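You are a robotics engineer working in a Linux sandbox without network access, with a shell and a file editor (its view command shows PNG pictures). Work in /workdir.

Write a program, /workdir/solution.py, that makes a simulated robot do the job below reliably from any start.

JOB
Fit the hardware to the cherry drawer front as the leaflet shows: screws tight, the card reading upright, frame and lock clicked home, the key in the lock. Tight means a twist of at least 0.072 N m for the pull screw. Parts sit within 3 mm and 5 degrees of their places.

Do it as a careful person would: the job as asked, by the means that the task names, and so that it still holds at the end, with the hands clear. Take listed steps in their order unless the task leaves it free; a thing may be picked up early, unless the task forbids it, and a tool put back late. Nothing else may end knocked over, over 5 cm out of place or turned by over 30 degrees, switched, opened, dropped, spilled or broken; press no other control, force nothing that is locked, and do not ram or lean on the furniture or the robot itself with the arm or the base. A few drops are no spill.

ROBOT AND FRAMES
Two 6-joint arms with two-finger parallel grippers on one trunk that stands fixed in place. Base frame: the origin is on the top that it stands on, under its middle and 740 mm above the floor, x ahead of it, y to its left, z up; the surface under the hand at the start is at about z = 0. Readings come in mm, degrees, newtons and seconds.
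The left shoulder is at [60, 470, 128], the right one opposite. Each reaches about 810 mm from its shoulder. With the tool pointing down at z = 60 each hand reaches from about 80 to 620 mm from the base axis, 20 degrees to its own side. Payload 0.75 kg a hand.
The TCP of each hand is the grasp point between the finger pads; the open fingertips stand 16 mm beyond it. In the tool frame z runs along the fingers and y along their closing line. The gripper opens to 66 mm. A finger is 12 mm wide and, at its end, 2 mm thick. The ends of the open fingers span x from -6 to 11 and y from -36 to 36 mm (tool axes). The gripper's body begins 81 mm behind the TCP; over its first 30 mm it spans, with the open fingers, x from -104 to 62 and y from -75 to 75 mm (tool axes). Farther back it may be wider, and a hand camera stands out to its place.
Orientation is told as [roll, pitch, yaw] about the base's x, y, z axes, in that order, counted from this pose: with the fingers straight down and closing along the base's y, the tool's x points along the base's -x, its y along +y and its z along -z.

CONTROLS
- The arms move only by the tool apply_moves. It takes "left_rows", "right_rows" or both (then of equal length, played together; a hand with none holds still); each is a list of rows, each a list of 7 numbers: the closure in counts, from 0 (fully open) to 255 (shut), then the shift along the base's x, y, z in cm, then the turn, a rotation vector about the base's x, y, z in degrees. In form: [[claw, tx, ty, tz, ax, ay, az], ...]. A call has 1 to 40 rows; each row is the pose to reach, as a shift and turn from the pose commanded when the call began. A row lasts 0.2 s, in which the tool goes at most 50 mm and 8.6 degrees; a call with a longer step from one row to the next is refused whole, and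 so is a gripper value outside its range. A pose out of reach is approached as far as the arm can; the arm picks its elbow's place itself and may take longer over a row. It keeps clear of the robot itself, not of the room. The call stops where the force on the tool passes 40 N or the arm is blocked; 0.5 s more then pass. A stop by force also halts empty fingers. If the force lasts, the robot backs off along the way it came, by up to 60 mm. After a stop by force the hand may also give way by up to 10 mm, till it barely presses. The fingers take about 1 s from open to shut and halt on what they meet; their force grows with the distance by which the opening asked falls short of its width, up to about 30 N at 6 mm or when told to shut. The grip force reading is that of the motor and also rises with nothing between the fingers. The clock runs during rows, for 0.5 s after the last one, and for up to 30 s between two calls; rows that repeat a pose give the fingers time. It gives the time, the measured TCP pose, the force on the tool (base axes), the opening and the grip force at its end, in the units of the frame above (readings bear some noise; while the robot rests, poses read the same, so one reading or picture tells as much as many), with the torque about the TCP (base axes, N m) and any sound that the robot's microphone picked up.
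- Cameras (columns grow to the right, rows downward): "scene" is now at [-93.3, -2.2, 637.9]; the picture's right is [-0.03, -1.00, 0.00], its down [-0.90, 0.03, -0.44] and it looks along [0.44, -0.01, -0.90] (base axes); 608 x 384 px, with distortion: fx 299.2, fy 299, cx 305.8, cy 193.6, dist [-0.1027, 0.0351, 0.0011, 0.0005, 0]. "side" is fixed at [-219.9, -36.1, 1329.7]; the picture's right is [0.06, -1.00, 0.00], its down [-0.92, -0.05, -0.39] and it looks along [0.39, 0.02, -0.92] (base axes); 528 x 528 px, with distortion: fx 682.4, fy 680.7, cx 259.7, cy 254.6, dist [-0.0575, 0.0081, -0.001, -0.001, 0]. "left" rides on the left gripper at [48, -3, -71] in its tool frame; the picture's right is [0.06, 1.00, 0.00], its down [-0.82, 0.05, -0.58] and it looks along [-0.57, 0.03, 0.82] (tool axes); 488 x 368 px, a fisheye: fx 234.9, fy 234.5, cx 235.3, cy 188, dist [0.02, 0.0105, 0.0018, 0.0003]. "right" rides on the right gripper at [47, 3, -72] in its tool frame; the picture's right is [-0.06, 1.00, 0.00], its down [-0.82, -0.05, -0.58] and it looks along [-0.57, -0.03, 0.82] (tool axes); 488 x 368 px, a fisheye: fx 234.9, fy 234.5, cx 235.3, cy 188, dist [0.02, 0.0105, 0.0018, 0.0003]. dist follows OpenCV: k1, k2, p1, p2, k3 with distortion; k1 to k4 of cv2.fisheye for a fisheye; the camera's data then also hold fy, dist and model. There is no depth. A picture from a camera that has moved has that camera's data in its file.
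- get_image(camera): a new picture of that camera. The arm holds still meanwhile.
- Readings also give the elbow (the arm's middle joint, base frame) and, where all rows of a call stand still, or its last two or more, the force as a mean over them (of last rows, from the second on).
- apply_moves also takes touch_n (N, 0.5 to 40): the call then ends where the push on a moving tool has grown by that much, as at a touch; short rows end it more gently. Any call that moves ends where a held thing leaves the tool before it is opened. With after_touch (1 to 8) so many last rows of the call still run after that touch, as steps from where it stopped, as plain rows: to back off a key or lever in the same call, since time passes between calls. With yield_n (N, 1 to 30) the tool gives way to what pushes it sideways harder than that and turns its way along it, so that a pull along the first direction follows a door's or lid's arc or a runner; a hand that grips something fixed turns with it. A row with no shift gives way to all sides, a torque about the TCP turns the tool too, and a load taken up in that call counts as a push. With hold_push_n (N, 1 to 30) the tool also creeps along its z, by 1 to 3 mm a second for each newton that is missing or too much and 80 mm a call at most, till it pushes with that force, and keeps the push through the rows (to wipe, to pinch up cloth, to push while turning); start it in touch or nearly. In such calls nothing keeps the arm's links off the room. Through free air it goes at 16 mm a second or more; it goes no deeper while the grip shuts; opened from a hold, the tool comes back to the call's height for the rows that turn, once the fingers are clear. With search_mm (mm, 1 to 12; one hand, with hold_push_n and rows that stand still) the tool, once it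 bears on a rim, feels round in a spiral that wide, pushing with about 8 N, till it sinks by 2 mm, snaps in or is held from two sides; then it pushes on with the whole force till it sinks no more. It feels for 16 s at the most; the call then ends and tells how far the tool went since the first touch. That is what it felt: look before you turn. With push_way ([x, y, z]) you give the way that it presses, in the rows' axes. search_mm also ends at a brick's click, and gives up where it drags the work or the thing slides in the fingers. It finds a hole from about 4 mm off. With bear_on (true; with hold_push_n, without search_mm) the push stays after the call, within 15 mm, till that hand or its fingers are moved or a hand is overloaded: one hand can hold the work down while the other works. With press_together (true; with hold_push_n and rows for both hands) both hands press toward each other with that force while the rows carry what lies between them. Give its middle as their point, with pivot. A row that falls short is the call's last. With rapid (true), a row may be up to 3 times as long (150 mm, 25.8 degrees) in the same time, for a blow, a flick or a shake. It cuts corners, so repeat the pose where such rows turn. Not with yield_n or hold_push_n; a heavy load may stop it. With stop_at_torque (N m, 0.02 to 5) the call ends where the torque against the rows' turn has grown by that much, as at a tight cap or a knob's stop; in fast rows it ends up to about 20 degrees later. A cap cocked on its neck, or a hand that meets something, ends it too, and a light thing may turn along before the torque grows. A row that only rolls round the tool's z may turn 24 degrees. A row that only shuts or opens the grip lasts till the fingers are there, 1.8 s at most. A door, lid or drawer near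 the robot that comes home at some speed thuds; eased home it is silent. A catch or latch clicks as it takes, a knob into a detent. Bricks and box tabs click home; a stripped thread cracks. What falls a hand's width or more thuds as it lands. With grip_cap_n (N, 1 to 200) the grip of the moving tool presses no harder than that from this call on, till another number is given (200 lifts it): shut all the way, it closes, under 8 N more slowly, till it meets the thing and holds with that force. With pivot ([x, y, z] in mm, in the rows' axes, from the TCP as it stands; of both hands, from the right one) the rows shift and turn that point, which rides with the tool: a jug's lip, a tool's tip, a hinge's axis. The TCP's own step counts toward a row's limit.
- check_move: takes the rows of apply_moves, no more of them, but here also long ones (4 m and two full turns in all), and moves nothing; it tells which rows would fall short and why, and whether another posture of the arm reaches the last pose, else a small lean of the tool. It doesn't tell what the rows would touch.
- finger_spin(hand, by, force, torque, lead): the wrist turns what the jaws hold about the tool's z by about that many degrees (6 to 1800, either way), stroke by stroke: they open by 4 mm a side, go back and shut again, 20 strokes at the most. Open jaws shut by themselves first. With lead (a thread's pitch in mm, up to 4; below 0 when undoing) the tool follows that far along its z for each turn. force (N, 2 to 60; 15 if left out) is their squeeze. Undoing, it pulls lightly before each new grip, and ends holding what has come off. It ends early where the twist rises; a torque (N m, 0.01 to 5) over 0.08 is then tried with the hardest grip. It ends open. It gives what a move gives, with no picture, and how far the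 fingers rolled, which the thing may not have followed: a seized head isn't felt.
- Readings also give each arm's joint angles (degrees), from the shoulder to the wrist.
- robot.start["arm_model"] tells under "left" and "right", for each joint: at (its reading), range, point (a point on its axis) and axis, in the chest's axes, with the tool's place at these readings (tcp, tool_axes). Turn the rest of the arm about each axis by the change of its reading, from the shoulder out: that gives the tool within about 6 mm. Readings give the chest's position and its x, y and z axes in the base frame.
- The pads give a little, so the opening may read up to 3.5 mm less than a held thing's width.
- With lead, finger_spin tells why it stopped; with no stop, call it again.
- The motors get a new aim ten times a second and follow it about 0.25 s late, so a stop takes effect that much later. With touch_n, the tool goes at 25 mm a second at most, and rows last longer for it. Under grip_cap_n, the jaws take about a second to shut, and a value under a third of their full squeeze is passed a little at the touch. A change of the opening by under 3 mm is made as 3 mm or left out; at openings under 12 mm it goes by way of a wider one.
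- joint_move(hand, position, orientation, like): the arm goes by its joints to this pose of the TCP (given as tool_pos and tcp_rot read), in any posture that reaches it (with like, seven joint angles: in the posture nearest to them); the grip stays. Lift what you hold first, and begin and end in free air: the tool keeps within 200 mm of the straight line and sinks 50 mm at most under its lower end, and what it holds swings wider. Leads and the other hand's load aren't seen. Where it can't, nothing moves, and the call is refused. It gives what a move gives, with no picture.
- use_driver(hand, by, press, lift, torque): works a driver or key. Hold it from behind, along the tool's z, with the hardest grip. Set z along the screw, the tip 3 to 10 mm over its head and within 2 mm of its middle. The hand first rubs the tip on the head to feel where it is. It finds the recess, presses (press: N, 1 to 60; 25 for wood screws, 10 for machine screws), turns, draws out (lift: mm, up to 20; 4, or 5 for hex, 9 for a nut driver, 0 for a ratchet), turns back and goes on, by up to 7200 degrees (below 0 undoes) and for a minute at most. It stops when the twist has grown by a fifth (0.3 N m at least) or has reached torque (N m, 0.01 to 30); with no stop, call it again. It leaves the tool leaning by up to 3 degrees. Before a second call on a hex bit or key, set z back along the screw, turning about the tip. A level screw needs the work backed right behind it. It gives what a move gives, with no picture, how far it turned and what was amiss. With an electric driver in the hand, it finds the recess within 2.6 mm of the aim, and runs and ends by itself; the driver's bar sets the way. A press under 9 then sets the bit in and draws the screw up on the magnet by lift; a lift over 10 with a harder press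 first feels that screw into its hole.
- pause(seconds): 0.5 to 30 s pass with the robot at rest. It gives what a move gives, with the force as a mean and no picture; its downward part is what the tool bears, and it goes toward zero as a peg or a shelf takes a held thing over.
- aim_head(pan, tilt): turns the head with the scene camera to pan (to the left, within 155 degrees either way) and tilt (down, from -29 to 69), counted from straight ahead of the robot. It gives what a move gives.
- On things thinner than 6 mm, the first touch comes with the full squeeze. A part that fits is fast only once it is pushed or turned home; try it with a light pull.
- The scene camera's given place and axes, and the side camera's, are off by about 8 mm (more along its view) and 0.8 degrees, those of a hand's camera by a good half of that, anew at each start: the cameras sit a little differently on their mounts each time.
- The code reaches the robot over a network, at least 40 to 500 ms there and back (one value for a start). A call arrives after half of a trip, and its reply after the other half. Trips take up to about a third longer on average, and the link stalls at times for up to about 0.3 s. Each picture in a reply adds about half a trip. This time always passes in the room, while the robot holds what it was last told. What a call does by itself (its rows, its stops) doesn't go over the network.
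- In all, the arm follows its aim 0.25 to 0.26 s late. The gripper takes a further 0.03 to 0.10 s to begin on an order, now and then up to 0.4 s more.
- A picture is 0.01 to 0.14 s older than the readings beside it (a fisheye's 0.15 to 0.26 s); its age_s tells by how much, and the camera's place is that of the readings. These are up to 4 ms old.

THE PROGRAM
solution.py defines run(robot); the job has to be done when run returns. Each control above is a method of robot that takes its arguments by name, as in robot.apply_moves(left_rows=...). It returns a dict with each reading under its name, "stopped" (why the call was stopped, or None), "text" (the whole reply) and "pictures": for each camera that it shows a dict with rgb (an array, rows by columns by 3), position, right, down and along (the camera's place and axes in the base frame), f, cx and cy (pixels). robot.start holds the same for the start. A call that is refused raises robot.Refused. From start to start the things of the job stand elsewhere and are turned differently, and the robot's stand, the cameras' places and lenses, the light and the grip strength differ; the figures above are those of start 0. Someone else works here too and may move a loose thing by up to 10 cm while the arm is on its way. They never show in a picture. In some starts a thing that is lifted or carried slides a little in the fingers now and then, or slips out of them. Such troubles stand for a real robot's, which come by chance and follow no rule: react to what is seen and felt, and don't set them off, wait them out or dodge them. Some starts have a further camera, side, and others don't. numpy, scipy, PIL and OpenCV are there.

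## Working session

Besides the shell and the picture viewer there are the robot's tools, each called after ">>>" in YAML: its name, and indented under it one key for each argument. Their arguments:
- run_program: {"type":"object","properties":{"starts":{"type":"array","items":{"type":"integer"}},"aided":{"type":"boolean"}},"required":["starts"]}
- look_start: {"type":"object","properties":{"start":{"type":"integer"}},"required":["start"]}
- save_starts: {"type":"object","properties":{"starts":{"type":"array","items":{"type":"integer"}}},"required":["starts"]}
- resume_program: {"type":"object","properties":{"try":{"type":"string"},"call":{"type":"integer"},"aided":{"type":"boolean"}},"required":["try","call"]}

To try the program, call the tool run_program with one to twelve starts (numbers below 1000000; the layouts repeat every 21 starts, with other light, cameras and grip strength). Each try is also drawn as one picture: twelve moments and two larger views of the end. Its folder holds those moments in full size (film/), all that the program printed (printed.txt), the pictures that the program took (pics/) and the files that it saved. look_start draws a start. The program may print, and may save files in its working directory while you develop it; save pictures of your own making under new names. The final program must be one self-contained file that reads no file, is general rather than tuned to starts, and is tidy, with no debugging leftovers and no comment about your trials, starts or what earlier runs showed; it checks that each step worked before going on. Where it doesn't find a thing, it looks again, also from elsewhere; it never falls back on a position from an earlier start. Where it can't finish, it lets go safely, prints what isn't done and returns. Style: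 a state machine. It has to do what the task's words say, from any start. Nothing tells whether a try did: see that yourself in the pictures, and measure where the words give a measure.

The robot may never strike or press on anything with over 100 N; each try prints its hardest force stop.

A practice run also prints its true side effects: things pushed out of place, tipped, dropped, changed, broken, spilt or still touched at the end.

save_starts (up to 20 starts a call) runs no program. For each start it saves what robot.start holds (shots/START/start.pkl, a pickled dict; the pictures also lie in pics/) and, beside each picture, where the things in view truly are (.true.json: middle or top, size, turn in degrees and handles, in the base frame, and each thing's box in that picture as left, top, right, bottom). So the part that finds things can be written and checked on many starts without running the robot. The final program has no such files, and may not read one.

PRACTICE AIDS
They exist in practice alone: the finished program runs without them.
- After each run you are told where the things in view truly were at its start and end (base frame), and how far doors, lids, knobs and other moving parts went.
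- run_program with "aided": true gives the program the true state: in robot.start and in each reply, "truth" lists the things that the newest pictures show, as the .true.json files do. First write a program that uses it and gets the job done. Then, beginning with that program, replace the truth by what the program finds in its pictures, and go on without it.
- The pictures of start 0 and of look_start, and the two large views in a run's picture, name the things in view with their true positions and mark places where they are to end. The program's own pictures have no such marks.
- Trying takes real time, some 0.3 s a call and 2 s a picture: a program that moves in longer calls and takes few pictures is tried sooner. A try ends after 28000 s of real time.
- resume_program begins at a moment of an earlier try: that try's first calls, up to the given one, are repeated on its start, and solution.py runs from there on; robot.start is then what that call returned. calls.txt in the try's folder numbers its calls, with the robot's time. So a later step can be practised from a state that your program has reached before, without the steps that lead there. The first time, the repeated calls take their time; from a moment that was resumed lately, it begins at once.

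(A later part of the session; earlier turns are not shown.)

```bash
cd /workdir && cat src/70_job.py
```

```text
# ---------------------------------------------------------------- the job

ROUGH = (20, 20, 12, 3, 3, 4)       # how far off a thing's pose may be at a hand's first look
NEAR = (4, 4, 3, .6, .6, 1)         # and after the hand has come closer
LEVEL = (20, 20, 4, .2, .2, 4)      # and where too little of it shows to tell its tilt
FINGERTIPS = box((-4.8, 4.8), (0,), (TIP,))
LEANS = sorted(box(spaced(4, 2), spaced(4, 2), (0,)), key=norm)     # how a camera may be tilted from its readings
CARRY = 66                          # things are carried with their lowest point this high
TUCKS = 8                           # tries to tuck a flat part in before it is taken up again
PATIENCE = 7                        # troubles that are put up with in one step


class Missing(Trouble):
    """A thing is not where it was last seen."""

    def __init__(self, name):
        super().__init__(f'the {name} is not where it was')
        self.name = name


class Job:
    """The state machine. Each state is a method that returns the name of the next one."""

    def __init__(self, robot):
        self.robot = robot
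        self.left, self.right = Arm(robot, 'left'), Arm(robot, 'right')
        self.done = []          # steps of the leaflet that are done
        self.name = None        # the present step
        self.grasped = None     # pose of the held thing in tool axes as the fingers closed
        self.held = None        # and at the newest look; None for an empty hand
        self.loose = None       # pose of the present part if it is neither on its stand nor in the hand
        self.touches = 0        # how often it has been tucked in or pressed since it was last held
        self.troubles = []      # those of the present step, each with the state that it came up in
        self.slack = [SCREW_X, -SCREW_X]        # where screws stand that are not tight yet
        self.docked = None      # pose of the screwdriver in its stand

    @property
    def part(self):
        return PARTS[self.name]

    @property
    def arm(self):
        """The arm on the side where the present part is kept."""
        return self.left if self.name in PARTS and self.part.stand == 'board' else self.right

    @property
    def places(self):
        return self.arm.places

    @property
    def screw(self):
        return self.slack[-1]

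    # ---- getting about

    def clearance(self, T):
        """The gap between the working hand at T and the two screwdrivers in their stand."""
        local = apply(inv(T) @ self.right.places['driver'], UPRIGHTS[:, :3])
        return min((norm(local - np.clip(local, *corners), axis=1) - UPRIGHTS[:, 3]).min()
                   for corners in hand_boxes(max(66 - CLAW_STEP * self.arm.claw, self.arm.width)))

    def travel(self, arm, goal):
        """Take a hand to a pose, by a detour if the straight way leads near the screwdrivers."""
        start = arm.T
        need = min(25, self.clearance(start), self.clearance(goal)) - 2

        def cost(stops):
            poses = [T for A, B in zip([start] + stops, stops) for T in arm.stretch(A, B, 60)]
            return (sum(norm(B[:3, 3] - A[:3, 3]) for A, B in zip([start] + stops, stops))
                    + 100 * max(need - min(map(self.clearance, poses)), 0)
                    + 20 * max(max(max(10 - arm.spare(T), 150 - arm.reach(T), 0) for T in poses[:-1]), 0))

        routes = [[goal]]
        if cost([goal]) > norm(goal[:3, 3] - start[:3, 3]) + 1:
            for x, y, z in box(spaced(140, 70), spaced(140, 70), (0,)).tolist() + [(0, 0, 170)]:
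                routes += [[shift(x, y, z) @ start, goal], [shift(x, y, z) @ goal, goal]]
        arm.go(*min(routes, key=cost), step=45)

    def park(self, *arms):
        """Raise these hands and swing them aside, out of the head camera's view."""
        for arm in arms:
            side = np.sign(arm.shoulder[1])
            home = hand_down(240, 470 * side, 285, 0)
            if norm(arm.T[:3, 3] - home[:3, 3]) > 30:
                up = shift(y=80 * (arm is self.left and self.name == 'tightening'), z=max(110 - arm.T[2, 3], 0)) @ arm.T
                y = max(up[1, 3], 280) if arm is self.left else min(up[1, 3], -130)
                arm.go(up, hand_down(min(up[0, 3], 250), y, 270, heading(arm.T)), home, step=48)

    # ---- looking

    def survey(self, *names):
        """Find these things with the head camera."""
        self.park(self.right, self.left)
        missing = list(names)
        for pan, tilt in ((0, 60), (-25, 55), (25, 55)):
            self.robot.aim_head(pan=pan, tilt=tilt)
            view = View(self.robot.get_image(camera='scene')['pictures']['scene'])
            maps = colour_maps(view, mat_tint(view))
            for name in list(missing):
                last = self.places.get(name)
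                T, _ = spot(view, maps, LOOKS[name], yaws=spaced(180, 5) if last is None else heading(last) + spaced(60, 5))
                x, y = T[:2, 3]
                T, score = spot(view, maps, LOOKS[name], (x - 220, x + 220, y - 220, y + 220), 2.5,
                                heading(T) + spaced(4, 1))
                if score > .4:
                    self.left.places[name] = self.right.places[name] = T
                    missing.remove(name)
            if not missing:
                return
        raise Trouble('could not find: ' + ', '.join(missing))

    def locate(self, arm, name, model, wide=False, view=None, spread=None):
        """Measure a thing's pose with a hand's camera, starting from where it was last seen."""
        view, last, fits = view or arm.look(), arm.places[name], []
        if wide:
            view.T = arm.tilt(arm.leans.get(name, arm.lean) @ arm.lean.T) @ view.T
        else:
            T = search([(view, model[::2])], last, spaced(9, 1.5), spaced(9, 1.5), blur=2)
            T, match = fit([(view, model)], T, spread or NEAR)
            fits.append((T, match + .08 * (match > .55)))
        for lean in LEANS[:1] if spread is LEVEL else LEANS:
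            if fits and max(match for _, match in fits) > .74:
                break
            T = turned(rotation(lean), view.T[:3, 3]) @ last
            T = search([(view, model[::2])], T, spaced(45, 3), spaced(45, 3), yaws=spaced(12, 2))
            fits.append(fit([(view, model)], T, spread or ROUGH, (10, 7, 5, 3, 2, 1.5)))
        T, match = best(fits)
        if match < .55:
            raise Missing(name)
        fix = arm.level(T)
        view.T, arm.places[name], arm.leans[name] = fix @ view.T, fix @ T, arm.lean
        note('lean', rotvec(arm.lean))
        return arm.places[name]

    def target(self):
        """Where the present part belongs, in the base frame."""
        return self.places['front'] @ self.part.home

    def offset(self, T):
        """The shift and turn of the present part, standing at T, from its place."""
        off = inv(self.target()) @ T
        return np.r_[off[:3, 3], rotvec(off[:3, :3])]

    def near(self):
        """Whether the loose part lies about at its place."""
        off = self.offset(self.loose)
        return norm(off[:3]) < 12 and abs(off[5]) < max(self.part.turn, 12)

    def gripping(self):
        """Whether the fingers stand as wide as the thing that they should hold."""
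        return -3.6 < self.arm.width - (self.part.width if self.name in PARTS else DRIVER_WIDTH) < 2

    def feel(self):
        """Measure how the part sits in the hand, where it may have slid down. Returns the picture, with it left out."""
        arm, part, view = self.arm, self.part, self.arm.look()
        if not self.gripping():
            raise Trouble(f'the {self.name} has slipped out of the fingers')
        # Close over the keyhole, the key's blade cannot be told from it.
        if self.name != 'key' or norm(self.offset(arm.T @ self.held)[:3]) > part.entry + 12:
            last = arm.T @ self.grasped @ shift(z=(inv(self.grasped) @ self.held)[2, 3])
            spread, pads = (.4, 1.5, 3, *part.swivel), apply(inv(self.grasped), (0, 0, TIP - 5))
            fits = [fit([(view, part.shank)], last @ shift(z=z), spread, pivot=pads) for z in (0, -4, -8)]
            T, match = max(fits, key=lambda found: found[1] - .015 * norm(found[0][:3, 3] - last[:3, 3]))
            if match > .5:
                self.held = inv(arm.T) @ T
            note('held', (inv(self.grasped) @ self.held)[:3, 3], rotvec((inv(self.grasped) @ self.held)[:3, :3]), match)
        view.hide(arm.T @ self.held, part.body, 2)
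        arm.point = apply(self.held, (0, 0, part.body[:, 2].min()))
        return view

    def sight(self, wide=False):
        """Look at the held part and the front. Returns the part's shift and turn from its place."""
        view = self.feel()
        self.locate(self.arm, 'front', front_edges(self.done), wide, view)
        if self.part.hole is not None:
            T, match = fit([(view, self.part.hole)], self.target(), (.6, .6, .01, .01, .01, .01), (3, 2, 1.5))
            self.places['front'] = T @ inv(self.part.home)
        note('   off', self.offset(self.arm.T @ self.held))
        return self.offset(self.arm.T @ self.held)

    def look_past(self, view):
        """Measure the front's pose round the part that lies on it."""
        clear = view.hidden.copy()
        for T in (self.target(), self.loose):
            view.hide(T, self.part.body, 6)
        self.locate(self.arm, 'front', front_edges(self.done), view=view)
        view.hidden = clear

    def inspect(self):
        """Look at the part where it lies on the front. Returns its shift and turn from its place."""
        part, view = self.part, self.arm.look()
        self.look_past(view)
        last = self.target() @ planar(*self.offset(self.loose)[[0, 1, 5]] * (1, 1, part.turn < 90))
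        starts = self.target(), search([(view, part.edges)], last, spaced(8, 1), spaced(8, 1), blur=1.5)
        spread = (2, 2, .4 if self.name == 'ring' else 2, .4, .4, 2)
        T, match = best(fit([(view, part.edges)], T, spread) for T in starts)
        note('   lies', self.offset(T), match)
        if match < .45:
            raise Trouble(f'the {self.name} is not at its place')
        self.loose = T
        return self.offset(T)

    def feel_driver(self):
        """Measure how the screwdriver sits in the hand. Returns the picture, with it left out."""
        arm, view = self.right, self.right.picture()
        if not self.gripping():
            raise Trouble('the screwdriver has slipped out of the fingers')
        pairs, pads = [(view, DRIVER_FACE)], apply(inv(self.held), (0, 0, 0))
        T = search(pairs, arm.T @ self.held, spaced(5, 1), spaced(5, 1), blur=2)
        T, _ = fit(pairs, T, (2, 2, .3, 1, 1, 2), (8, 5, 3, 2, 1.5), pads)
        pairs.append((view, DRIVER_CROSS))
        starts = T, search(pairs, T, spaced(1, .5), spaced(1, .5), spaced(9, .5) - 5, blur=2)
        T, match = best(fit(pairs, T, (2, 2, 2, 1, 1, 2), pivot=pads) for T in starts)
        if match < .55:
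            raise Trouble('the right camera does not show the screwdriver clearly')
        self.held = inv(arm.T) @ T
        arm.point = self.held[:3, 3]
        note('driver', arm.point, match)
        for body in DRIVER_BODIES:
            view.hide(T, body, 1)
        return arm.look(view)

    def watch(self, azimuth=None):
        """A picture of the bit from between the left fingers, with its pose counted from the front."""
        arm = self.left
        if azimuth is not None:
            goal = arm.places['front'] @ planar(self.screw, PULL_ROW, azimuth - 90) @ grasp(-87, 46, 0, 28)
            arm.go(*([shift(y=70, z=70) @ goal, goal] if norm(arm.miss(goal)) > 250 else [goal]))
        view = arm.look()
        front = self.locate(arm, 'front', front_edges(self.done), azimuth is not None, view)
        view.T = inv(front) @ view.T
        return view

    def gauge(self, *views):
        """Find the bit in such pictures, and from that where the front lies for the right arm.
        Two pictures settle it; a single one only trims it. Returns the bit's tip in the front's frame."""
        driver = self.right.T @ self.held
        T = inv(self.places['front']) @ driver
        toward = [(inv(T) @ view.T)[:2, 3] for view in views]
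        pairs = [(view, moved(planar(0, 0, math.degrees(math.atan2(-y, -x))), DRIVER_BIT))
                 for view, (x, y) in zip(views, toward)]
        if len(views) > 1:
            T = search(pairs, T, spaced(8, 1), spaced(8, 1), spaced(8, 2), blur=1.2)
        T, match = fit(pairs, T, (3, 3, 3, 1.5, 1.5, .01) if len(views) > 1 else (.3, .3, .3, .3, .3, .01), (3, 2, 1.5))
        if match < .5:
            raise Trouble('the left camera does not show the bit')
        self.places['front'] = self.right.level(driver @ inv(T)) @ driver @ inv(T)
        note('bit', T[:3, 3], np.degrees(T[:2, 2]))
        return T[:3, 3]

    # ---- states

    def prepare(self):
        self.park(self.right, self.left)
        for arm in (self.left, self.right):
            arm.calibrate()
        return 'turn_front'

    def turn_front(self):
        """Swing the front round on the mat till both arms reach the places that they serve."""
        self.left.places, self.right.places = {}, {}
        self.survey(*LOOKS)
        surveyed, fronts = dict(self.places), {}
        for arm, yaw in ((self.left, 0), (self.right, 180)):
            x, y = PUSH_POINTS[arm.side]
            arm.claw = 0
            arm.go(hand_down(240, np.sign(y) * 230, 240, yaw),
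                   arm.vantage(apply(surveyed['front'], (x * .8, y * .3, TOP)), yaw, 140), step=48)
            fronts[arm] = self.locate(arm, 'front', front_edges(), wide=True)
            arm.claw = 255
            beside = hand_down(*apply(fronts[arm], (x, y + np.sign(y) * 16, 7 + TIP)), yaw)
            arm.go(shift(z=45) @ beside)
            arm.settle(shift(z=45) @ beside, 2, 2)
            arm.go(beside, step=20)
        middle = np.mean([T[:3, 3] for T in fronts.values()], 0)
        correction = shift(*(middle - surveyed['front'][:3, 3])[:2])
        surveyed = {name: correction @ T for name, T in surveyed.items()}
        states = plan_turn(surveyed, self.left, self.right)
        aims = {}
        for arm, front in fronts.items():
            x, y = PUSH_POINTS[arm.side]
            path = [hand_down(*p + (front[:3, 3] - middle)[:2], arm.T[2, 3], heading(arm.T))
                    for p in on_front(states, (x, y - np.sign(y) * 4))]
            aims[arm] = arm.aims([blend(A, B, f) for A, B in zip([arm.T] + path, path) for f in (.5, 1)])
        if play(aims):
            raise Trouble('the front did not slide')
        for arm in fronts:
            arm.places = dict(surveyed, front=planar(*states[-1]))
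        backs = {arm: 12 * np.sign(PUSH_POINTS[arm.side][1]) * self.places['front'][:3, 1] for arm in fronts}
        play({arm: arm.aims([shift(*back[:2], z) @ arm.T for z in (0, 5, 20, 45, 70, 85)]) for arm, back in backs.items()})
        self.park(self.right)
        return 'choose'
< truncated lines 295-376 >
... tips = apply(G, FINGERTIPS)[:, 2].min()
            G = shift(z=max((-.7 if part.flat else .2) + 7 * abs((T @ turn)[2, 1]) - tips, 0)) @ G
        for height in (40, 14):
            arm.go(T @ turn @ shift(z=height) @ G, step=25)
            T = self.find_part()
        arm.settle(T @ turn @ shift(z=4) @ G, 1, 1.5)
        arm.settle(T @ turn @ G, .8, .5, 7)
        T = self.find_part() @ turn
        note('grasp', (inv(T @ G) @ arm.T)[:3, 3])
        self.grasped = inv(arm.T) @ T
        self.grasped[1, 3] -= apply(self.grasped, G[:3, 3])[1]
        arm.grip(0, grip_cap_n=CARD_GRIP if self.name == 'card' else 200)
        note('width', arm.width)
        if not self.gripping():
            raise Trouble(f'the fingers missed the {self.name}')
        self.held, self.touches = self.grasped, 0
        for rise in (6, 12):
            arm.nudge((0, 0, rise))
        self.feel()
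        arm.go(shift(z=CARRY - apply(arm.T, arm.point)[2]) @ arm.T)
        self.feel()
        return 'carry'

    def over_home(self, height):
        """The hand's pose that has the held part this high over its place."""
        return self.target() @ shift(z=height) @ inv(self.held)

    def carry(self):
        self.travel(self.arm, self.over_home(CARRY - TOP + self.part.entry))
        self.sight(wide=True)
        self.arm.go(self.over_home(self.part.entry + 17), step=25)
        self.sight()
        return 'lay' if self.part.flat else 'insert'

    def align(self, height, within=.3):
        """Bring the held part this high over its place, looking after every correction."""
        arm = self.arm
        for _ in range(8):
            arm.settle(self.over_home(height), .8 * within, .8, 3, lean=2)
            off = self.sight()
            tip = (inv(self.target()) @ arm.T @ [*arm.point, 1])[:2]
            if abs(off[5]) > self.part.turn or norm(off[3:5]) > 1.5:
                arm.go(self.over_home(height + 4), step=12)
                self.sight()
            elif abs(tip).max() < within and abs(off[2] - height) < 1.2:
                return

    def lowest(self):
        """How high the part is over its place when the fingertips come down to the rim of its opening."""
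        tips = apply(inv(self.held), FINGERTIPS)
        return self.part.body[:, 2].min() + self.part.entry - tips[:, 2].min()

    def lay(self):
        """Hold a flat part over its recess, with the fingertips just clear of the rim."""
        self.align(max(self.part.entry, self.lowest()) + 1)
        return 'let_go'

    def insert(self):
        """Feed a part into its hole, as far as it goes freely."""
        arm, part = self.arm, self.part
        for _ in range(5):
            self.align(part.entry + 2)
            last, height, floor = np.inf, part.entry + 2, max(self.lowest() + .5, -1)
            while floor + 1.7 < height < last - 1:
                arm.nudge(arm.miss(self.over_home(max(height - 4.5, floor))))
                last, height = height, self.sight()[2]
            if height < part.entry - 3.5:
                return 'let_go'
            # It stands on the rim, which tells how far it is from the camera.
            ray = part.shank[:, :3].mean(0) - apply(inv(self.held), arm.eye[:3, 3])
            self.grasped = self.held = self.held @ shift(*ray * np.clip(part.entry - height, -2, 2) / ray[2])
            arm.nudge((0, 0, 15 if self.name == 'key' else 5))
            self.sight()
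        raise Trouble(f'the {self.name} does not go into its hole')

    def let_go(self):
        arm = self.arm
        arm.grip(self.part.width + 8, grip_cap_n=200)
        self.loose, self.held, arm.point = arm.T @ self.held, None, np.zeros(3)
        arm.nudge((0, 0, 10))
        arm.go(shift(z=20) @ arm.T)
        return 'check'

    def overhang(self):
        """Where the flat part stands out most beyond its place: how far, the point of its edge, and the way out."""
        off, half = self.offset(self.loose), self.part.body[:, :2].max(0)
        yaw = off[5] * (self.part.turn < 90)
        corners = apply(planar(*off[:2], yaw), box(*np.outer(half, (-1, 1)), (0,)))[:, :2]
        corner, axis = np.unravel_index((abs(corners) - half).argmax(), corners.shape)
        signs, way = np.sign(corners[corner]), np.eye(2)[axis]
        edge = apply(planar(*off[:2], yaw), (*signs * half * np.maximum(way, min(abs(yaw) / 3, .7)), 0))[:2]
        return abs(corners[corner, axis]) - half[axis], edge, way * signs

    def check(self):
        """See how the part lies, and have it tucked in, pressed or taken up again if need be."""
        arm, part, off = self.arm, self.part, self.inspect()
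        if part.flat and self.touches < TUCKS:
            limit = .3 if self.touches < 2 and part.entry > 1 else 1
            if self.overhang()[0] > limit or self.name == 'card' and off[2] > 1:
                return 'tuck'
        if norm(off[:2]) > 2.5 or off[2] > 4.5 or abs(off[5]) > 3 * part.turn:
            raise Trouble(f'the {self.name} lies beside its place')
        if self.name in SNAP_SPAN and 'snap' not in arm.sounds and (off[2] > .9 or not self.touches):
            return 'press'
        self.done.append(self.name)
        arm.go(shift(z=CARRY + TIP - arm.T[2, 3]) @ arm.T)
        return 'choose'

    def tuck(self):
        """Skim the shut fingertips over the rim where the flat part overhangs it most, so that it drops in."""
        arm, (_, edge, way) = self.arm, self.overhang()
        start = edge + way * (7.8, 5)
        stroke = 3 + edge @ way - self.part.body[:, :2].max(0) @ abs(way) + min(self.part.entry, 1)
        yaw = 180 * round(heading(inv(self.target()) @ arm.T) / 180)

        def tips(height):
            return self.target() @ shift(*start) @ grasp(0, self.part.entry + height, yaw)

        arm.claw, arm.point = 255, np.array([0, 0, TIP])
        arm.go(tips(22), tips(10), step=20)
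        self.look_past(arm.look())
        arm.settle(tips(3), .6)
        arm.settle(tips(.7), .8, .4, 4)
        note('tuck', way, (inv(self.target()) @ arm.T @ [*arm.point, 1])[:3])
        arm.nudge(-self.target()[:3, :2] @ way * stroke)
        note('tuck', stroke, (inv(self.target()) @ arm.T @ [*arm.point, 1])[:3])
        self.touches += 1
        arm.nudge((0, 0, 6))
        return 'stand_off'

    def stand_off(self):
        """Go back to where the part shows clear between the open fingers."""
        self.arm.aim_claw(self.part.width + 8)
        self.arm.go(self.target() @ shift(z=32) @ inv(self.grasped), step=20)
        return 'check'

    def press(self):
        """Press the part down with the fingertips till it snaps home."""
        arm, top = self.arm, self.part.body[:, 2].max()
        arm.aim_claw(SNAP_SPAN[self.name])
        arm.point = np.array([0, 0, TIP])
        arm.go(self.target() @ grasp(0, top + self.offset(self.loose)[2] + 10))
        top += self.inspect()[2]
        arm.settle(self.target() @ grasp(0, top + 2), .4)
        self.touches += 1
        for force in (1, 6, 11, 16):
            arm.push(arm.miss(self.target() @ grasp(0, top - 2)), force)
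            if 'snap' in arm.sounds:
                break
        arm.push((0, 0, 3), 0)
        arm.go(shift(z=30) @ arm.T)
        if 'snap' not in arm.sounds:
            raise Trouble(f'the {self.name} was not heard to snap home')
        return 'check'

    def fetch_driver(self):
        """Take the electric screwdriver from behind and draw it out of its stand."""
        arm, stand, cap = self.right, self.places['driver'], moved(DRIVER_REST, DRIVER_CAP)
        arm.claw, arm.point = 0, np.zeros(3)
        self.park(arm)
        arm.go(arm.vantage(apply(stand, (10, 0, 226)), heading(stand) + 90, 65), step=48)
        view = arm.look()
        stand = self.locate(arm, 'driver', STANDS['driver'], True, view, (20, 20, 12, 1, 1, 4))
        x, y = (inv(stand) @ search([(view, cap)], stand, spaced(24, 1), spaced(24, 1), blur=1.2))[:2, 3]
        self.places['driver'] = stand @ turned(rotation(np.degrees((-y, x, 0)) / 156), (0, 0, 70))
        model = np.vstack([STANDS['driver'], cap])
        T = self.locate(arm, 'driver', model, view=view, spread=ROUGH) @ DRIVER_REST
        for height in (85, 40):
            arm.settle(shift(z=height) @ T @ DRIVER_GRASP, 1.5, 2)
            view = arm.look()
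            T = self.locate(arm, 'driver', model, view=view) @ DRIVER_REST
            T = search([(view, DRIVER_CAP)], T, spaced(4, 1), spaced(4, 1), yaws=spaced(14, 2), blur=1.5)
            T, match = fit([(view, DRIVER_CAP)], T, (3, 3, 1, .1, .1, 2))
            if match < .6:
                raise Trouble('the screwdriver is not in its stand')
        arm.settle(T @ DRIVER_GRASP, 1, 2)
        arm.grip(0, grip_cap_n=200)
        if not self.gripping():
            raise Trouble('the fingers missed the screwdriver')
        self.held, self.docked, arm.load = inv(arm.T) @ T, DRIVER_REST, DRIVER_WEIGHT
        stand = self.locate(arm, 'driver', STANDS['driver'], view=self.feel_driver(), spread=LEVEL)
        self.docked = inv(stand) @ arm.T @ self.held
        note('docked', self.docked[:3, 3], np.degrees(self.docked[:2, 2]))
        arm.go(shift(z=84) @ arm.T, step=20)
        return 'aim_bit'

    def bit_at(self, height):
        """The right hand's pose that has the bit's tip over the next screw, this high above the table."""
        return self.places['front'] @ shift(self.screw, PULL_ROW, height) @ inv(self.held)

    def aim_bit(self):
        """Bring the bit just over the screw's head, watched by the left hand's camera."""
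        arm = self.right
        self.left.claw, self.left.point = 0, np.zeros(3)
        arm.go(self.bit_at(82), step=18)
        self.locate(arm, 'front', front_edges(self.done), True, self.feel_driver())
        arm.go(self.bit_at(50), step=20)
        self.feel_driver()
        self.gauge(self.watch(28), self.watch(-28))
        arm.go(self.bit_at(42), step=12)
        for _ in range(5):
            arm.settle(self.bit_at(SEATED + 5.5), .3, 1, 4, lean=3)
            if norm(self.gauge(self.watch())[:2] - (self.screw, PULL_ROW)) < .55:
                break
        return 'drive'

    def drive(self):
        """Press the bit into the screw; the driver runs by itself till its clutch clicks."""
        arm, seat = self.right, self.bit_at(SEATED)
        arm.sounds = ''
        for above in (1.5, -1):
            arm.nudge(arm.miss(shift(z=above) @ seat))
        sunk = []
        while 'click' not in arm.sounds and (len(sunk) < 3 or sunk[-3] + .4 < sunk[-1] < 9):
            arm.push((*arm.miss(seat)[:2], -1.5), 5)
            sunk.append(arm.miss(seat)[2])
        height = self.gauge(self.watch())[2]
        note('sunk', np.array(sunk), arm.sounds)
        arm.push((0, 0, 2), 0)
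        arm.nudge((0, 0, 10))
        arm.go(self.bit_at(76), step=15)
        if 'click' not in arm.sounds or abs(height - DRIVEN) > 2.5:
            raise Trouble('the screw did not run in')
        self.slack.pop()
        return 'aim_bit' if self.slack else 'return_driver'

    def return_driver(self):
        """Put the screwdriver back into its stand."""
        arm = self.right

        def docked(height):
            return self.places['driver'] @ shift(z=height) @ self.docked @ inv(self.held)

        self.park(self.left)
        self.feel_driver()
        arm.go(shift(z=15) @ arm.T, docked(92))
        self.locate(arm, 'driver', STANDS['driver'], True, self.feel_driver(), LEVEL)
        for height in (76, 70, 55):
            arm.settle(docked(height), .8, 1.5, 4, lean=1.5)
            self.locate(arm, 'driver', STANDS['driver'], view=self.feel_driver(), spread=LEVEL)
            note('dock', arm.miss(docked(height)))
        arm.go(docked(2), step=15)
        arm.settle(docked(0), 1.5, 1, 2, lean=3)
        note('dock', arm.miss(docked(0)))
        arm.grip(66)
        self.held, arm.load, arm.point = None, 0, np.zeros(3)
        arm.go(shift(z=110) @ arm.T, step=25)
        self.done.append(self.name)
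        return 'choose'

    def withdraw(self):
        """Lift the working hand clear. If it has lost what it held, note where, and open it."""
        arm, before = self.arm, self.arm.T
        if self.held is None:
            arm.grip(min(arm.width + 10, 66), grip_cap_n=200)
        top = 256 if self.held is not None else 274
        arm.rise(top - arm.T[2, 3] if self.name == 'tightening' else min(30, 130 - arm.T[2, 3]))
        if self.held is not None and not self.gripping():
            self.loose, self.held, arm.load = before @ self.held, None, 0
            arm.grip(66, grip_cap_n=200)

    def recover(self):
        """After a trouble: get clear, then take the step up again from a fresh look."""
        state, trouble = self.troubles[-1]
        if len(self.troubles) > PATIENCE:
            return 'give_up'
        if self.name is None:
            for arm in (self.left, self.right):
                arm.rise(120 - arm.T[2, 3])
            return 'prepare' if state == 'prepare' else 'turn_front'
        if self.name in SNAP_SPAN and self.held is not None and 'snap' in self.arm.sounds:
            return 'let_go'
        self.withdraw()
        if isinstance(trouble, Missing) and (trouble.name != 'driver' or self.held is None):
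            self.survey(trouble.name)
        if self.name in self.done:
            return 'choose'
        if self.name == 'tightening':
            self.park(self.left)
            if self.held is None:
                return 'fetch_driver' if self.slack else 'choose'
            return 'aim_bit' if self.slack else 'return_driver'
        if self.held is not None:
            return 'carry'
        if self.loose is None:
            return 'take'
        return 'stand_off' if self.near() and state not in ('check', 'seek', 'take') else 'seek'

    def give_up(self):
        """Put down what the hand holds."""
        arm = self.arm
        if self.held is not None and self.name == 'tightening':
            self.withdraw()
            self.return_driver()
        elif self.held is not None:
            low = shift(z=-apply(arm.T, arm.point)[2]) @ arm.T
            play({arm: arm.aims(arm.stretch(arm.T, low, 10))}, touch_n=15)
            self.held = None
        self.withdraw()
        return 'finish'

    def finish(self):
        """Take the hands away."""
        self.park(self.right, self.left)
        return 'end'

    def run(self, state='prepare'):
        while state != 'end':
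            try:
                state = self.step(state)
            except (Trouble, self.robot.Refused) as trouble:
                print(f'Trouble in {state}: {trouble}')
                self.troubles.append((state, trouble))
                state = {'give_up': 'finish', 'finish': 'end'}.get(state, 'recover')
        left = [name for name in STEPS if name not in self.done]
        print('Not done: ' + ', '.join(left) if left else 'All the hardware is fitted.')

    def step(self, state):
        return getattr(self, state)()


def run(robot):
    Job(robot).run()
```

```bash
cd /workdir && sed -n 293,380p src/70_job.py && cat src/50_arm.py
```

```text
        self.park(self.right)
        return 'choose'

    def choose(self):
        """Go on with the leaflet's next step."""
        self.loose, self.troubles = None, []
        for self.name in STEPS:
            if self.name not in self.done:
                other = self.right if self.arm is self.left else self.left
                if abs(other.T[1, 3]) < 300:
                    self.park(other)
                return 'take' if self.name in PARTS else 'fetch_driver'
        return 'finish'

    def pick_grasp(self, T):
        """The best of the part's grasps, if it stands at T, for the screwdrivers and the arm's joints."""
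        arm, part = self.arm, self.part
        spins = range(0, 360, part.period if self.loose is not None or part.stand == 'screws' else 360)
        choices = [(planar(0, 0, spin), G, cost) for G, cost in part.grasps for spin in spins]

        def cost(choice):
            H = T @ choice[0] @ choice[1]
            gap = min(self.clearance(H), self.clearance(shift(z=50) @ H))
            body = norm(apply(H, (0, 0, -80))[:2] - arm.shoulder)
            return (choice[2] + 3 * max(18 - gap, 0) - .05 * min(gap, 60) + max(abs(arm.spin(H)) - 130, 0)
                    + abs(arm.spin(H)) / 100 + max(180 - body, 0))

        inward = shift(*5 * (arm.shoulder - T[:2, 3]) / norm(arm.shoulder - T[:2, 3]))
        for spin, G, _ in sorted(choices, key=cost):
            H = T @ spin @ G
            if self.loose is not None and self.clearance(H) < 0:
                continue
            if norm(H[:2, 3] - arm.shoulder) > 230 or arm.reaches(inward @ H):
                note('grasp gap', self.clearance(H), 'spin', arm.spin(H), G[:3, 3], rotvec(G[:3, :3] @ DOWN))
                return spin, G
        raise Trouble(f'the {self.name} is out of reach')

    def find_part(self, wide=False):
        """The part's pose, from a look at its stand or at where it has come to lie."""
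        arm, part, view = self.arm, self.part, self.arm.look()
        if self.loose is None:
            T = self.locate(arm, part.stand, stand_edges(part.stand, self.done), wide, view) @ part.rest
            return T if self.name == 'key' else fit([(view, part.edges)], T, (2, 2, .2, .1, .1, 1))[0]
        span = spaced(24, 2) if wide else spaced(8, 1)
        starts = self.loose, search([(view, part.edges)], self.loose, span, span, yaws=spaced(6, 3), blur=1.5)
        T, match = best(fit([(view, part.edges)], T, LYING) for T in starts)
        if match < .55:
            raise Trouble(f'the {self.name} is not where it lay')
        self.loose = T
        return T

    def seek(self):
        """Look round the place where the part was lost."""
        arm, part, lost = self.arm, self.part, self.loose
        arm.claw = 0
        for x, y, turn in ((0, 0, 45), (0, 0, 180), (110, 0, 180), (-110, 0, 180), (0, 110, 180), (0, -110, 180)):
            middle = planar(*lost[:2, 3] + (x, y), heading(lost), -part.body[:, 2].min())
            spots = [arm.vantage((*middle[:2, 3], 0), heading(arm.T) + yaw, height)
                     for height in (130, 190, 260) for yaw in (0, 90, -90, 180)]
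            self.travel(arm, min(spots, key=lambda T: max(15 - self.clearance(T), abs(arm.spin(T)) - 140, 0)))
            view = arm.look()
            for name in set(self.done) & set(PARTS):
                view.hide(self.places['front'] @ PARTS[name].home, PARTS[name].body)
            T, match = hunt(view, part.edges, middle, spaced(min(turn, part.period / 2), 5))
            note('hunt', T[:3, 3], heading(T), np.degrees(T[:2, 2]), match)
            if match > .6:
                self.loose = T
                return 'stand_off' if part.flat and self.touches < TUCKS and self.near() else 'take'
        raise Trouble(f'the {self.name} is nowhere to be seen')

    def take(self):
        """Pick the part up."""
        arm, part, G = self.arm, self.part, None
        arm.point, arm.sounds = np.zeros(3), ''
        arm.aim_claw(part.width + (18 if self.loose is None else 10))
        T = self.places[part.stand] @ part.rest if self.loose is None else self.loose
        for _ in range(2):
            last, (spin, G) = G, self.pick_grasp(T)
            if G is not last:
                self.travel(arm, shift(z=80) @ T @ spin @ G)
                T, turn = self.find_part(wide=True), spin
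        if self.loose is not None:
            # The open fingertips go no deeper than to touch what it lies on.
            tips = apply(G, FINGERTIPS)[:, 2].min()
            G = shift(z=max((-.7 if part.flat else .2) + 7 * abs((T @ turn)[2, 1]) - tips, 0)) @ G
        for height in (40, 14):
            arm.go(T @ turn @ shift(z=height) @ G, step=25)
            T = self.find_part()


# ---------------------------------------------------------------- arms

JOINTS = [0, 1, 3, 4, 5, 6]                     # the readings' third joint is fixed
STIFFNESS = np.array([1.9, 2.6, 4.3, .6, 1.6, .3])      # N m for each degree by which a joint trails its aim
PLAY = np.array([.18, .95, .44, .17, .25, .14])          # degrees by which friction lets it trail
PLAY_OUT = np.array([0, .002, .0003, 0, 0, 0])          # how that grows for each mm of reach beyond 400
DROOP = np.array([0, -.003, 0, 0, 0, 0])                # degrees that the arm's own weight takes, for each mm
TRUST = np.array([.15, .4, .3, .3, .16, .3])             # weight of a torque reading against the aim as commanded
SHIFTS = box(*[spaced(.8, .1)] * 3)
CLAW_STEP = .259                                        # mm by which the fingers close for each count
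WRIST = (0, 0, -200)                                    # the wrist's centre in tool axes


class Trouble(Exception):
    """A step did not work."""


class Arm:
    """One arm: its kinematics, its newest readings and its moves."""

    def __init__(self, robot, side):
        model, chest = robot.start['arm_model'][side], np.array(robot.start['chest position'])
        self.robot, self.side, self.claw, self.sounds = robot, side, 0, ''
        self.zero = np.array(model['at'])[JOINTS]
        self.points = np.array(model['point'])[JOINTS] + chest
        self.axes = np.array(model['axis'])[JOINTS]
        self.axes /= norm(self.axes, axis=1)[:, None]
        u, _, vt = np.linalg.svd(np.array(model['tool_axes']).T)
        self.tool = pose(u @ vt, model['tcp'] + chest)
        self.shoulder = self.points[0, :2]
        self.point = np.zeros(3)    # the point that is steered, in tool axes
        self.load = 0.              # newtons that the hand carries
        self.lean = np.eye(3)       # the turn from the hand's orientation as read to that as seen
        self.leans = {}             # what that was at the newest look at each thing
        self.places = {}            # newest pose of each thing on the table, as this arm finds it
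        self.read(robot.start)
        self.eye = inv(self.T) @ View(robot.start['pictures'][side]).T      # the camera in tool axes

    def read(self, reply):
        roll, pitch, yaw = reply[self.side + '_tcp_rot']
        R = rotation((0, 0, yaw)) @ rotation((0, pitch, 0)) @ rotation((roll, 0, 0)) @ DOWN
        self.T = pose(self.lean @ R, reply[self.side + '_tool_pos'])
        self.q = self.solve(self.as_read(self.T), np.array(reply[self.side + '_joint angles'])[JOINTS])
        self.width = reply[self.side + '_grip_width']
        self.reply = reply
        self.sounds += reply.get('heard') or ''
        force = reply.get(self.side + '_mean force', reply[self.side + '_contact_force'])
        self.aim = self.q + self.droop(self.T) - self.give(self.q, WRIST, force, reply[self.side + '_moment'])

    def as_read(self, T):
        return pose(self.lean.T @ T[:3, :3], T[:3, 3])

    def tilt(self, R):
        """Take the hand to be turned by R from what was thought. Returns the correction."""
        fix = turned(R, self.T[:3, 3])
        self.lean, self.T = R @ self.lean, fix @ self.T
        return fix

    def level(self, T):
        """Correct the hand's orientation by a level thing that it sees at T. Returns the correction."""
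        return self.tilt(rotation(np.degrees(np.cross(T[:3, 2], (0, 0, 1)))))

    def forward(self, q):
        """The tool's pose at these joint angles, and its change for a degree of each."""
        T, axes, points = np.eye(4), [], []
        for axis, point, angle in zip(self.axes, self.points, q - self.zero):
            axes.append(T[:3, :3] @ axis)
            points.append(apply(T, point))
            T = T @ turned(rotation(axis * angle), point)
        T = T @ self.tool
        return T, np.vstack([np.radians(np.cross(axes, T[:3, 3] - points)).T, np.transpose(axes)])

    def rates(self, q, point):
        """How a point of the tool shifts, and how the tool turns, for a degree of each joint."""
        T, J = self.forward(q)
        return J[:3] + np.radians(np.cross(J[3:].T, T[:3, :3] @ point)).T, J[3:]

    def give(self, q, point, force, moment=(0, 0, 0)):
        """By how many degrees the joints give under a force at a point of the tool."""
        shifts, turns = self.rates(q, point)
        return (np.degrees(shifts.T @ force) / 1000 + turns.T @ moment) / STIFFNESS

    def solve(self, goal, q):
        for _ in range(15):
            T, J = self.forward(q)
            error = np.r_[goal[:3, 3] - T[:3, 3], rotvec(goal[:3, :3] @ T[:3, :3].T)]
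            if norm(error) < .01:
                break
            step = np.linalg.solve(J.T @ J + 1e-4 * np.eye(6), J.T @ error)
            q = q + step / max(1, abs(step).max() / 20)
        return q

    def wrist(self, T):
        """The wrist's centre, counted from the shoulder."""
        return apply(self.as_read(T), WRIST) - self.points[1]

    def reach(self, T):
        return norm(self.wrist(T)[:2])

    def bearing(self, T):
        x, y, _ = self.wrist(T)
        return math.degrees(math.atan2(y, x))

    def spare(self, T):
        """How much farther out the hand could go at this height."""
        return math.sqrt(max(606 ** 2 - self.wrist(T)[2] ** 2, 0)) - self.reach(T)

    def reachable(self, T):
        """The pose, leaned about the fingertips as far as it takes to bring the wrist within reach."""
        axis = rotation((0, 0, self.bearing(T)))[:, 1]
        return turned(rotation(axis * np.clip(self.spare(T) - 6, -60, 0) / 3.7), apply(T, (0, 0, TIP))) @ T

    def spin(self, T):
        """The last joint's angle for a hand that points down at T."""
        return wrap(heading(T) - self.bearing(T))

    def stretch(self, A, B, step):
        """Poses from A to B, slow at both ends, turning the way that the last joint can."""
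        turn = wrap(heading(B) - heading(A))
        turn += 360 * round((self.spin(B) - self.spin(A) - turn) / 360)
        level = pose(rotation((0, 0, -turn)) @ B[:3, :3], B[:3, 3])
        count = int(1.5 * max(norm(B[:3, 3] - A[:3, 3]) / step, abs(turn) / 7.5,
                              norm(rotvec(level[:3, :3] @ A[:3, :3].T)) / 5)) + 2
        poses = []
        for f in np.arange(1, count + 1) / count:
            f = f * f * (3 - 2 * f)
            T = blend(A, level, f)
            poses.append(pose(rotation((0, 0, turn * f)) @ T[:3, :3], T[:3, 3]))
        return poses

    def droop(self, T):
        return DROOP * self.reach(T)

    def band(self, q, T):
        """The middle and half the width of the range in which aims, counted from q, leave the joints at rest."""
        sag = self.give(q, WRIST, (0, 0, -self.load - .5))
        return self.droop(T) - sag, PLAY + PLAY_OUT * (self.reach(T) - 400) + abs(sag) / 5

    def aims(self, poses):
        """What to command so that the tool follows these poses: each joint is led by its friction's
        share, and eased back at the end so that it stays put."""
        q, lead, aims = self.q, np.zeros(6), []
        for T in map(self.reachable, poses):
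            ahead = self.solve(self.as_read(T), q)
            middle, half = self.band(ahead, T)
            q, lead = ahead, np.clip(lead + 8 * (ahead - q), -.8 * half, .8 * half)
            aims.append(self.forward(q + middle + lead)[0])
        return aims + [aims[-1], self.forward(q + middle)[0]]

    def go(self, *goals, step=36):
        poses = [self.T]
        for goal in goals:
            poses += self.stretch(poses[-1], goal, step)
        self.send(self.aims(poses[1:]))

    def send(self, aims):
        stopped = play({self: aims})
        if stopped:
            raise Trouble(f'the {self.side} arm was stopped: ' + stopped.split(';')[0])

    def rise(self, height):
        """Lift the hand by this much, or as far as it gets."""
        if height > 0:
            play({self: self.aims(self.stretch(self.T, shift(z=height) @ self.T, 12))})

    def nudge(self, move, free=False):
        """Move the working point straight by a few mm. Rows that turn are followed coarsely, so these only
        shift: each is the shift that, by the joints' play, brings the point nearest to its way.
        In free air, the outcome also tells where the aims lie."""
        middle, half = self.band(self.q, self.T)
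        rates, way = self.rates(self.q, self.point)[0], inv(self.forward(self.q)[1])[:, :3]
        start, aim, gone = self.q, self.aim - middle - self.q, np.zeros(6)

        def eased():
            return np.linalg.lstsq(way / half[:, None], (gone - aim) / half, rcond=None)[0]

        count = int(norm(move) / 3) + 1
        rows = [eased()]
        for f in np.r_[[.3 / norm(move)] if norm(move) > 1.5 else [], np.arange(1, count + 1) / count]:
            row = rows[-1]
            for size in (10, 1):
                tries = row + SHIFTS * size
                strain = aim + tries @ way.T - gone
                turns = strain - np.clip(strain, -.9 * half, .9 * half)
                cost = (np.square((gone + turns) @ rates.T - f * np.asarray(move)).sum(1)
                        + 4 * np.square(turns[:, 1]) + .006 * np.square(strain / half).sum(1))
                row = tries[cost.argmin()]
            gone = gone + turns[cost.argmin()]
            rows.append(row)
        rows = rows[1:] + [rows[-1]] * 2 + [eased()] * 2
        expected = self.aim + way @ rows[-1]
        self.send([shift(*row) @ self.forward(self.aim)[0] for row in rows])
        if free:
            expected += .25 * (self.q - start - gone)
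        self.aim = expected + TRUST * (self.aim - expected)

    def push(self, move, force, rows=4, hold=3):
        """Shift the hand by a few mm while the working point presses straight down with this force."""
        goal = shift(*move) @ self.T
        q = self.solve(self.as_read(goal), self.q)
        middle, half = self.band(q, goal)
        strain = self.give(q, self.point, (0, 0, -force))
        aim = q + middle + strain + np.clip(4 * (strain + q - self.q), -half, half) * (force > 0)
        self.send([self.forward(self.aim + (aim - self.aim) * min(1, (i + 1) / rows))[0] for i in range(rows + hold)])

    def reaches(self, goal):
        """Whether the arm can come down to this pose without meeting the robot."""
        way = self.stretch(self.T, shift(z=120) @ goal, 100)[::-3][::-1] + [goal]
        rows = self.rows(self.forward(self.aim)[0], map(self.as_read, way))
        return 'last pose' not in self.robot.check_move(**{self.side + '_rows': rows})['text']

    def rows(self, start, poses):
        return [[self.claw, *((T[:3, 3] - start[:3, 3]) / 10).tolist(), *rotvec(T[:3, :3] @ start[:3, :3].T).tolist()]
                for T in poses]

    def miss(self, goal):
        """How far the working point has to go for the hand to stand at this pose."""
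        return apply(goal, self.point) - apply(self.T, self.point)

    def correct(self, goal, within, height):
        """Nudge away those parts of the miss (outward, sideways, up) that are too large. True if there were any."""
        axes = rotation((0, 0, self.bearing(self.T)))
        error = self.miss(goal) @ axes
        error *= abs(error) > (within, within, height)
        if error.any():
            self.nudge(axes @ error, free=True)
        return error.any()

    def settle(self, goal, within=.6, height=1., tries=5, lean=.9):
        """Correct the hand's pose till its readings are near the goal."""
        goal = self.reachable(goal)
        for _ in range(tries):
            if norm(self.miss(goal)) > 9 or norm(rotvec(goal[:3, :3] @ self.T[:3, :3].T)) > lean:
                self.go(goal, step=12)
            elif not self.correct(goal, within, height):
                break

    def aim_claw(self, width):
        """Set the opening for the moves to come."""
        self.claw = int(np.clip(round((66 - width) / CLAW_STEP), 0, 255))

    def grip(self, width, **options):
        self.aim_claw(width)
        play({self: [self.forward(self.aim)[0]] * 2}, **options)

    def picture(self):
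        reply = self.robot.get_image(camera=self.side)
        self.sounds += reply.get('heard') or ''
        view = View(reply['pictures'][self.side])
        view.T = self.T @ self.eye
        return view

    def look(self, view=None):
        """A picture from the hand's camera, with the fingers left out."""
        view = view or self.picture()
        for body in finger_bodies(self.width):
            view.hide(self.T, body, 2)
        return view

    def calibrate(self):
        """Find how the camera really sits on the hand, from the fingers at two openings."""
        pairs = []
        for width in (66, 42):
            self.grip(width)
            view = self.picture()
            view.T = self.eye
            pairs.append((view, finger_edges(self.width)))
        T = search(pairs, np.eye(4), spaced(20, 2), spaced(16, 2), spaced(24, 3), blur=3)
        T, match = fit(pairs, T, (10, 10, 10, .4, .4, .4), (8, 5, 3, 2, 1.5))
        if match < .6:
            raise Trouble(f'the {self.side} camera does not show the fingers clearly')
        self.eye = inv(T) @ self.eye

    def vantage(self, point, yaw, height):
        """A hand pose, this high over a point, from which the camera sees it clear of the fingers."""
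        T = hand_down(*point[:2], point[2] + height, yaw) @ shift((height + 71) * .3 - 48)
        T[:2, 3] -= (T[:2, 3] - self.shoulder) / self.reach(T) * max(0, 30 - self.spare(T))
        return T


def play(aims, **options):
    """Send lists of poses, counted from each arm's present aim, as rows. Returns why it was stopped."""
    last = {arm: arm.forward(arm.aim)[0] for arm in aims}
    length = max(len(poses) for poses in aims.values())
    for start in range(0, length, 40):
        rows = {}
        for arm, poses in aims.items():
            part = (poses + [poses[-1]] * length)[start:min(start + 40, length)]
            rows[arm.side + '_rows'], last[arm] = arm.rows(last[arm], part), part[-1]
        reply = arm.robot.apply_moves(**rows, **options)
        for arm in aims:
            arm.read(reply)
        if reply['stopped'] or 'out of reach' in reply['text']:
            return reply['stopped'] or 'out of reach'
    return None
```

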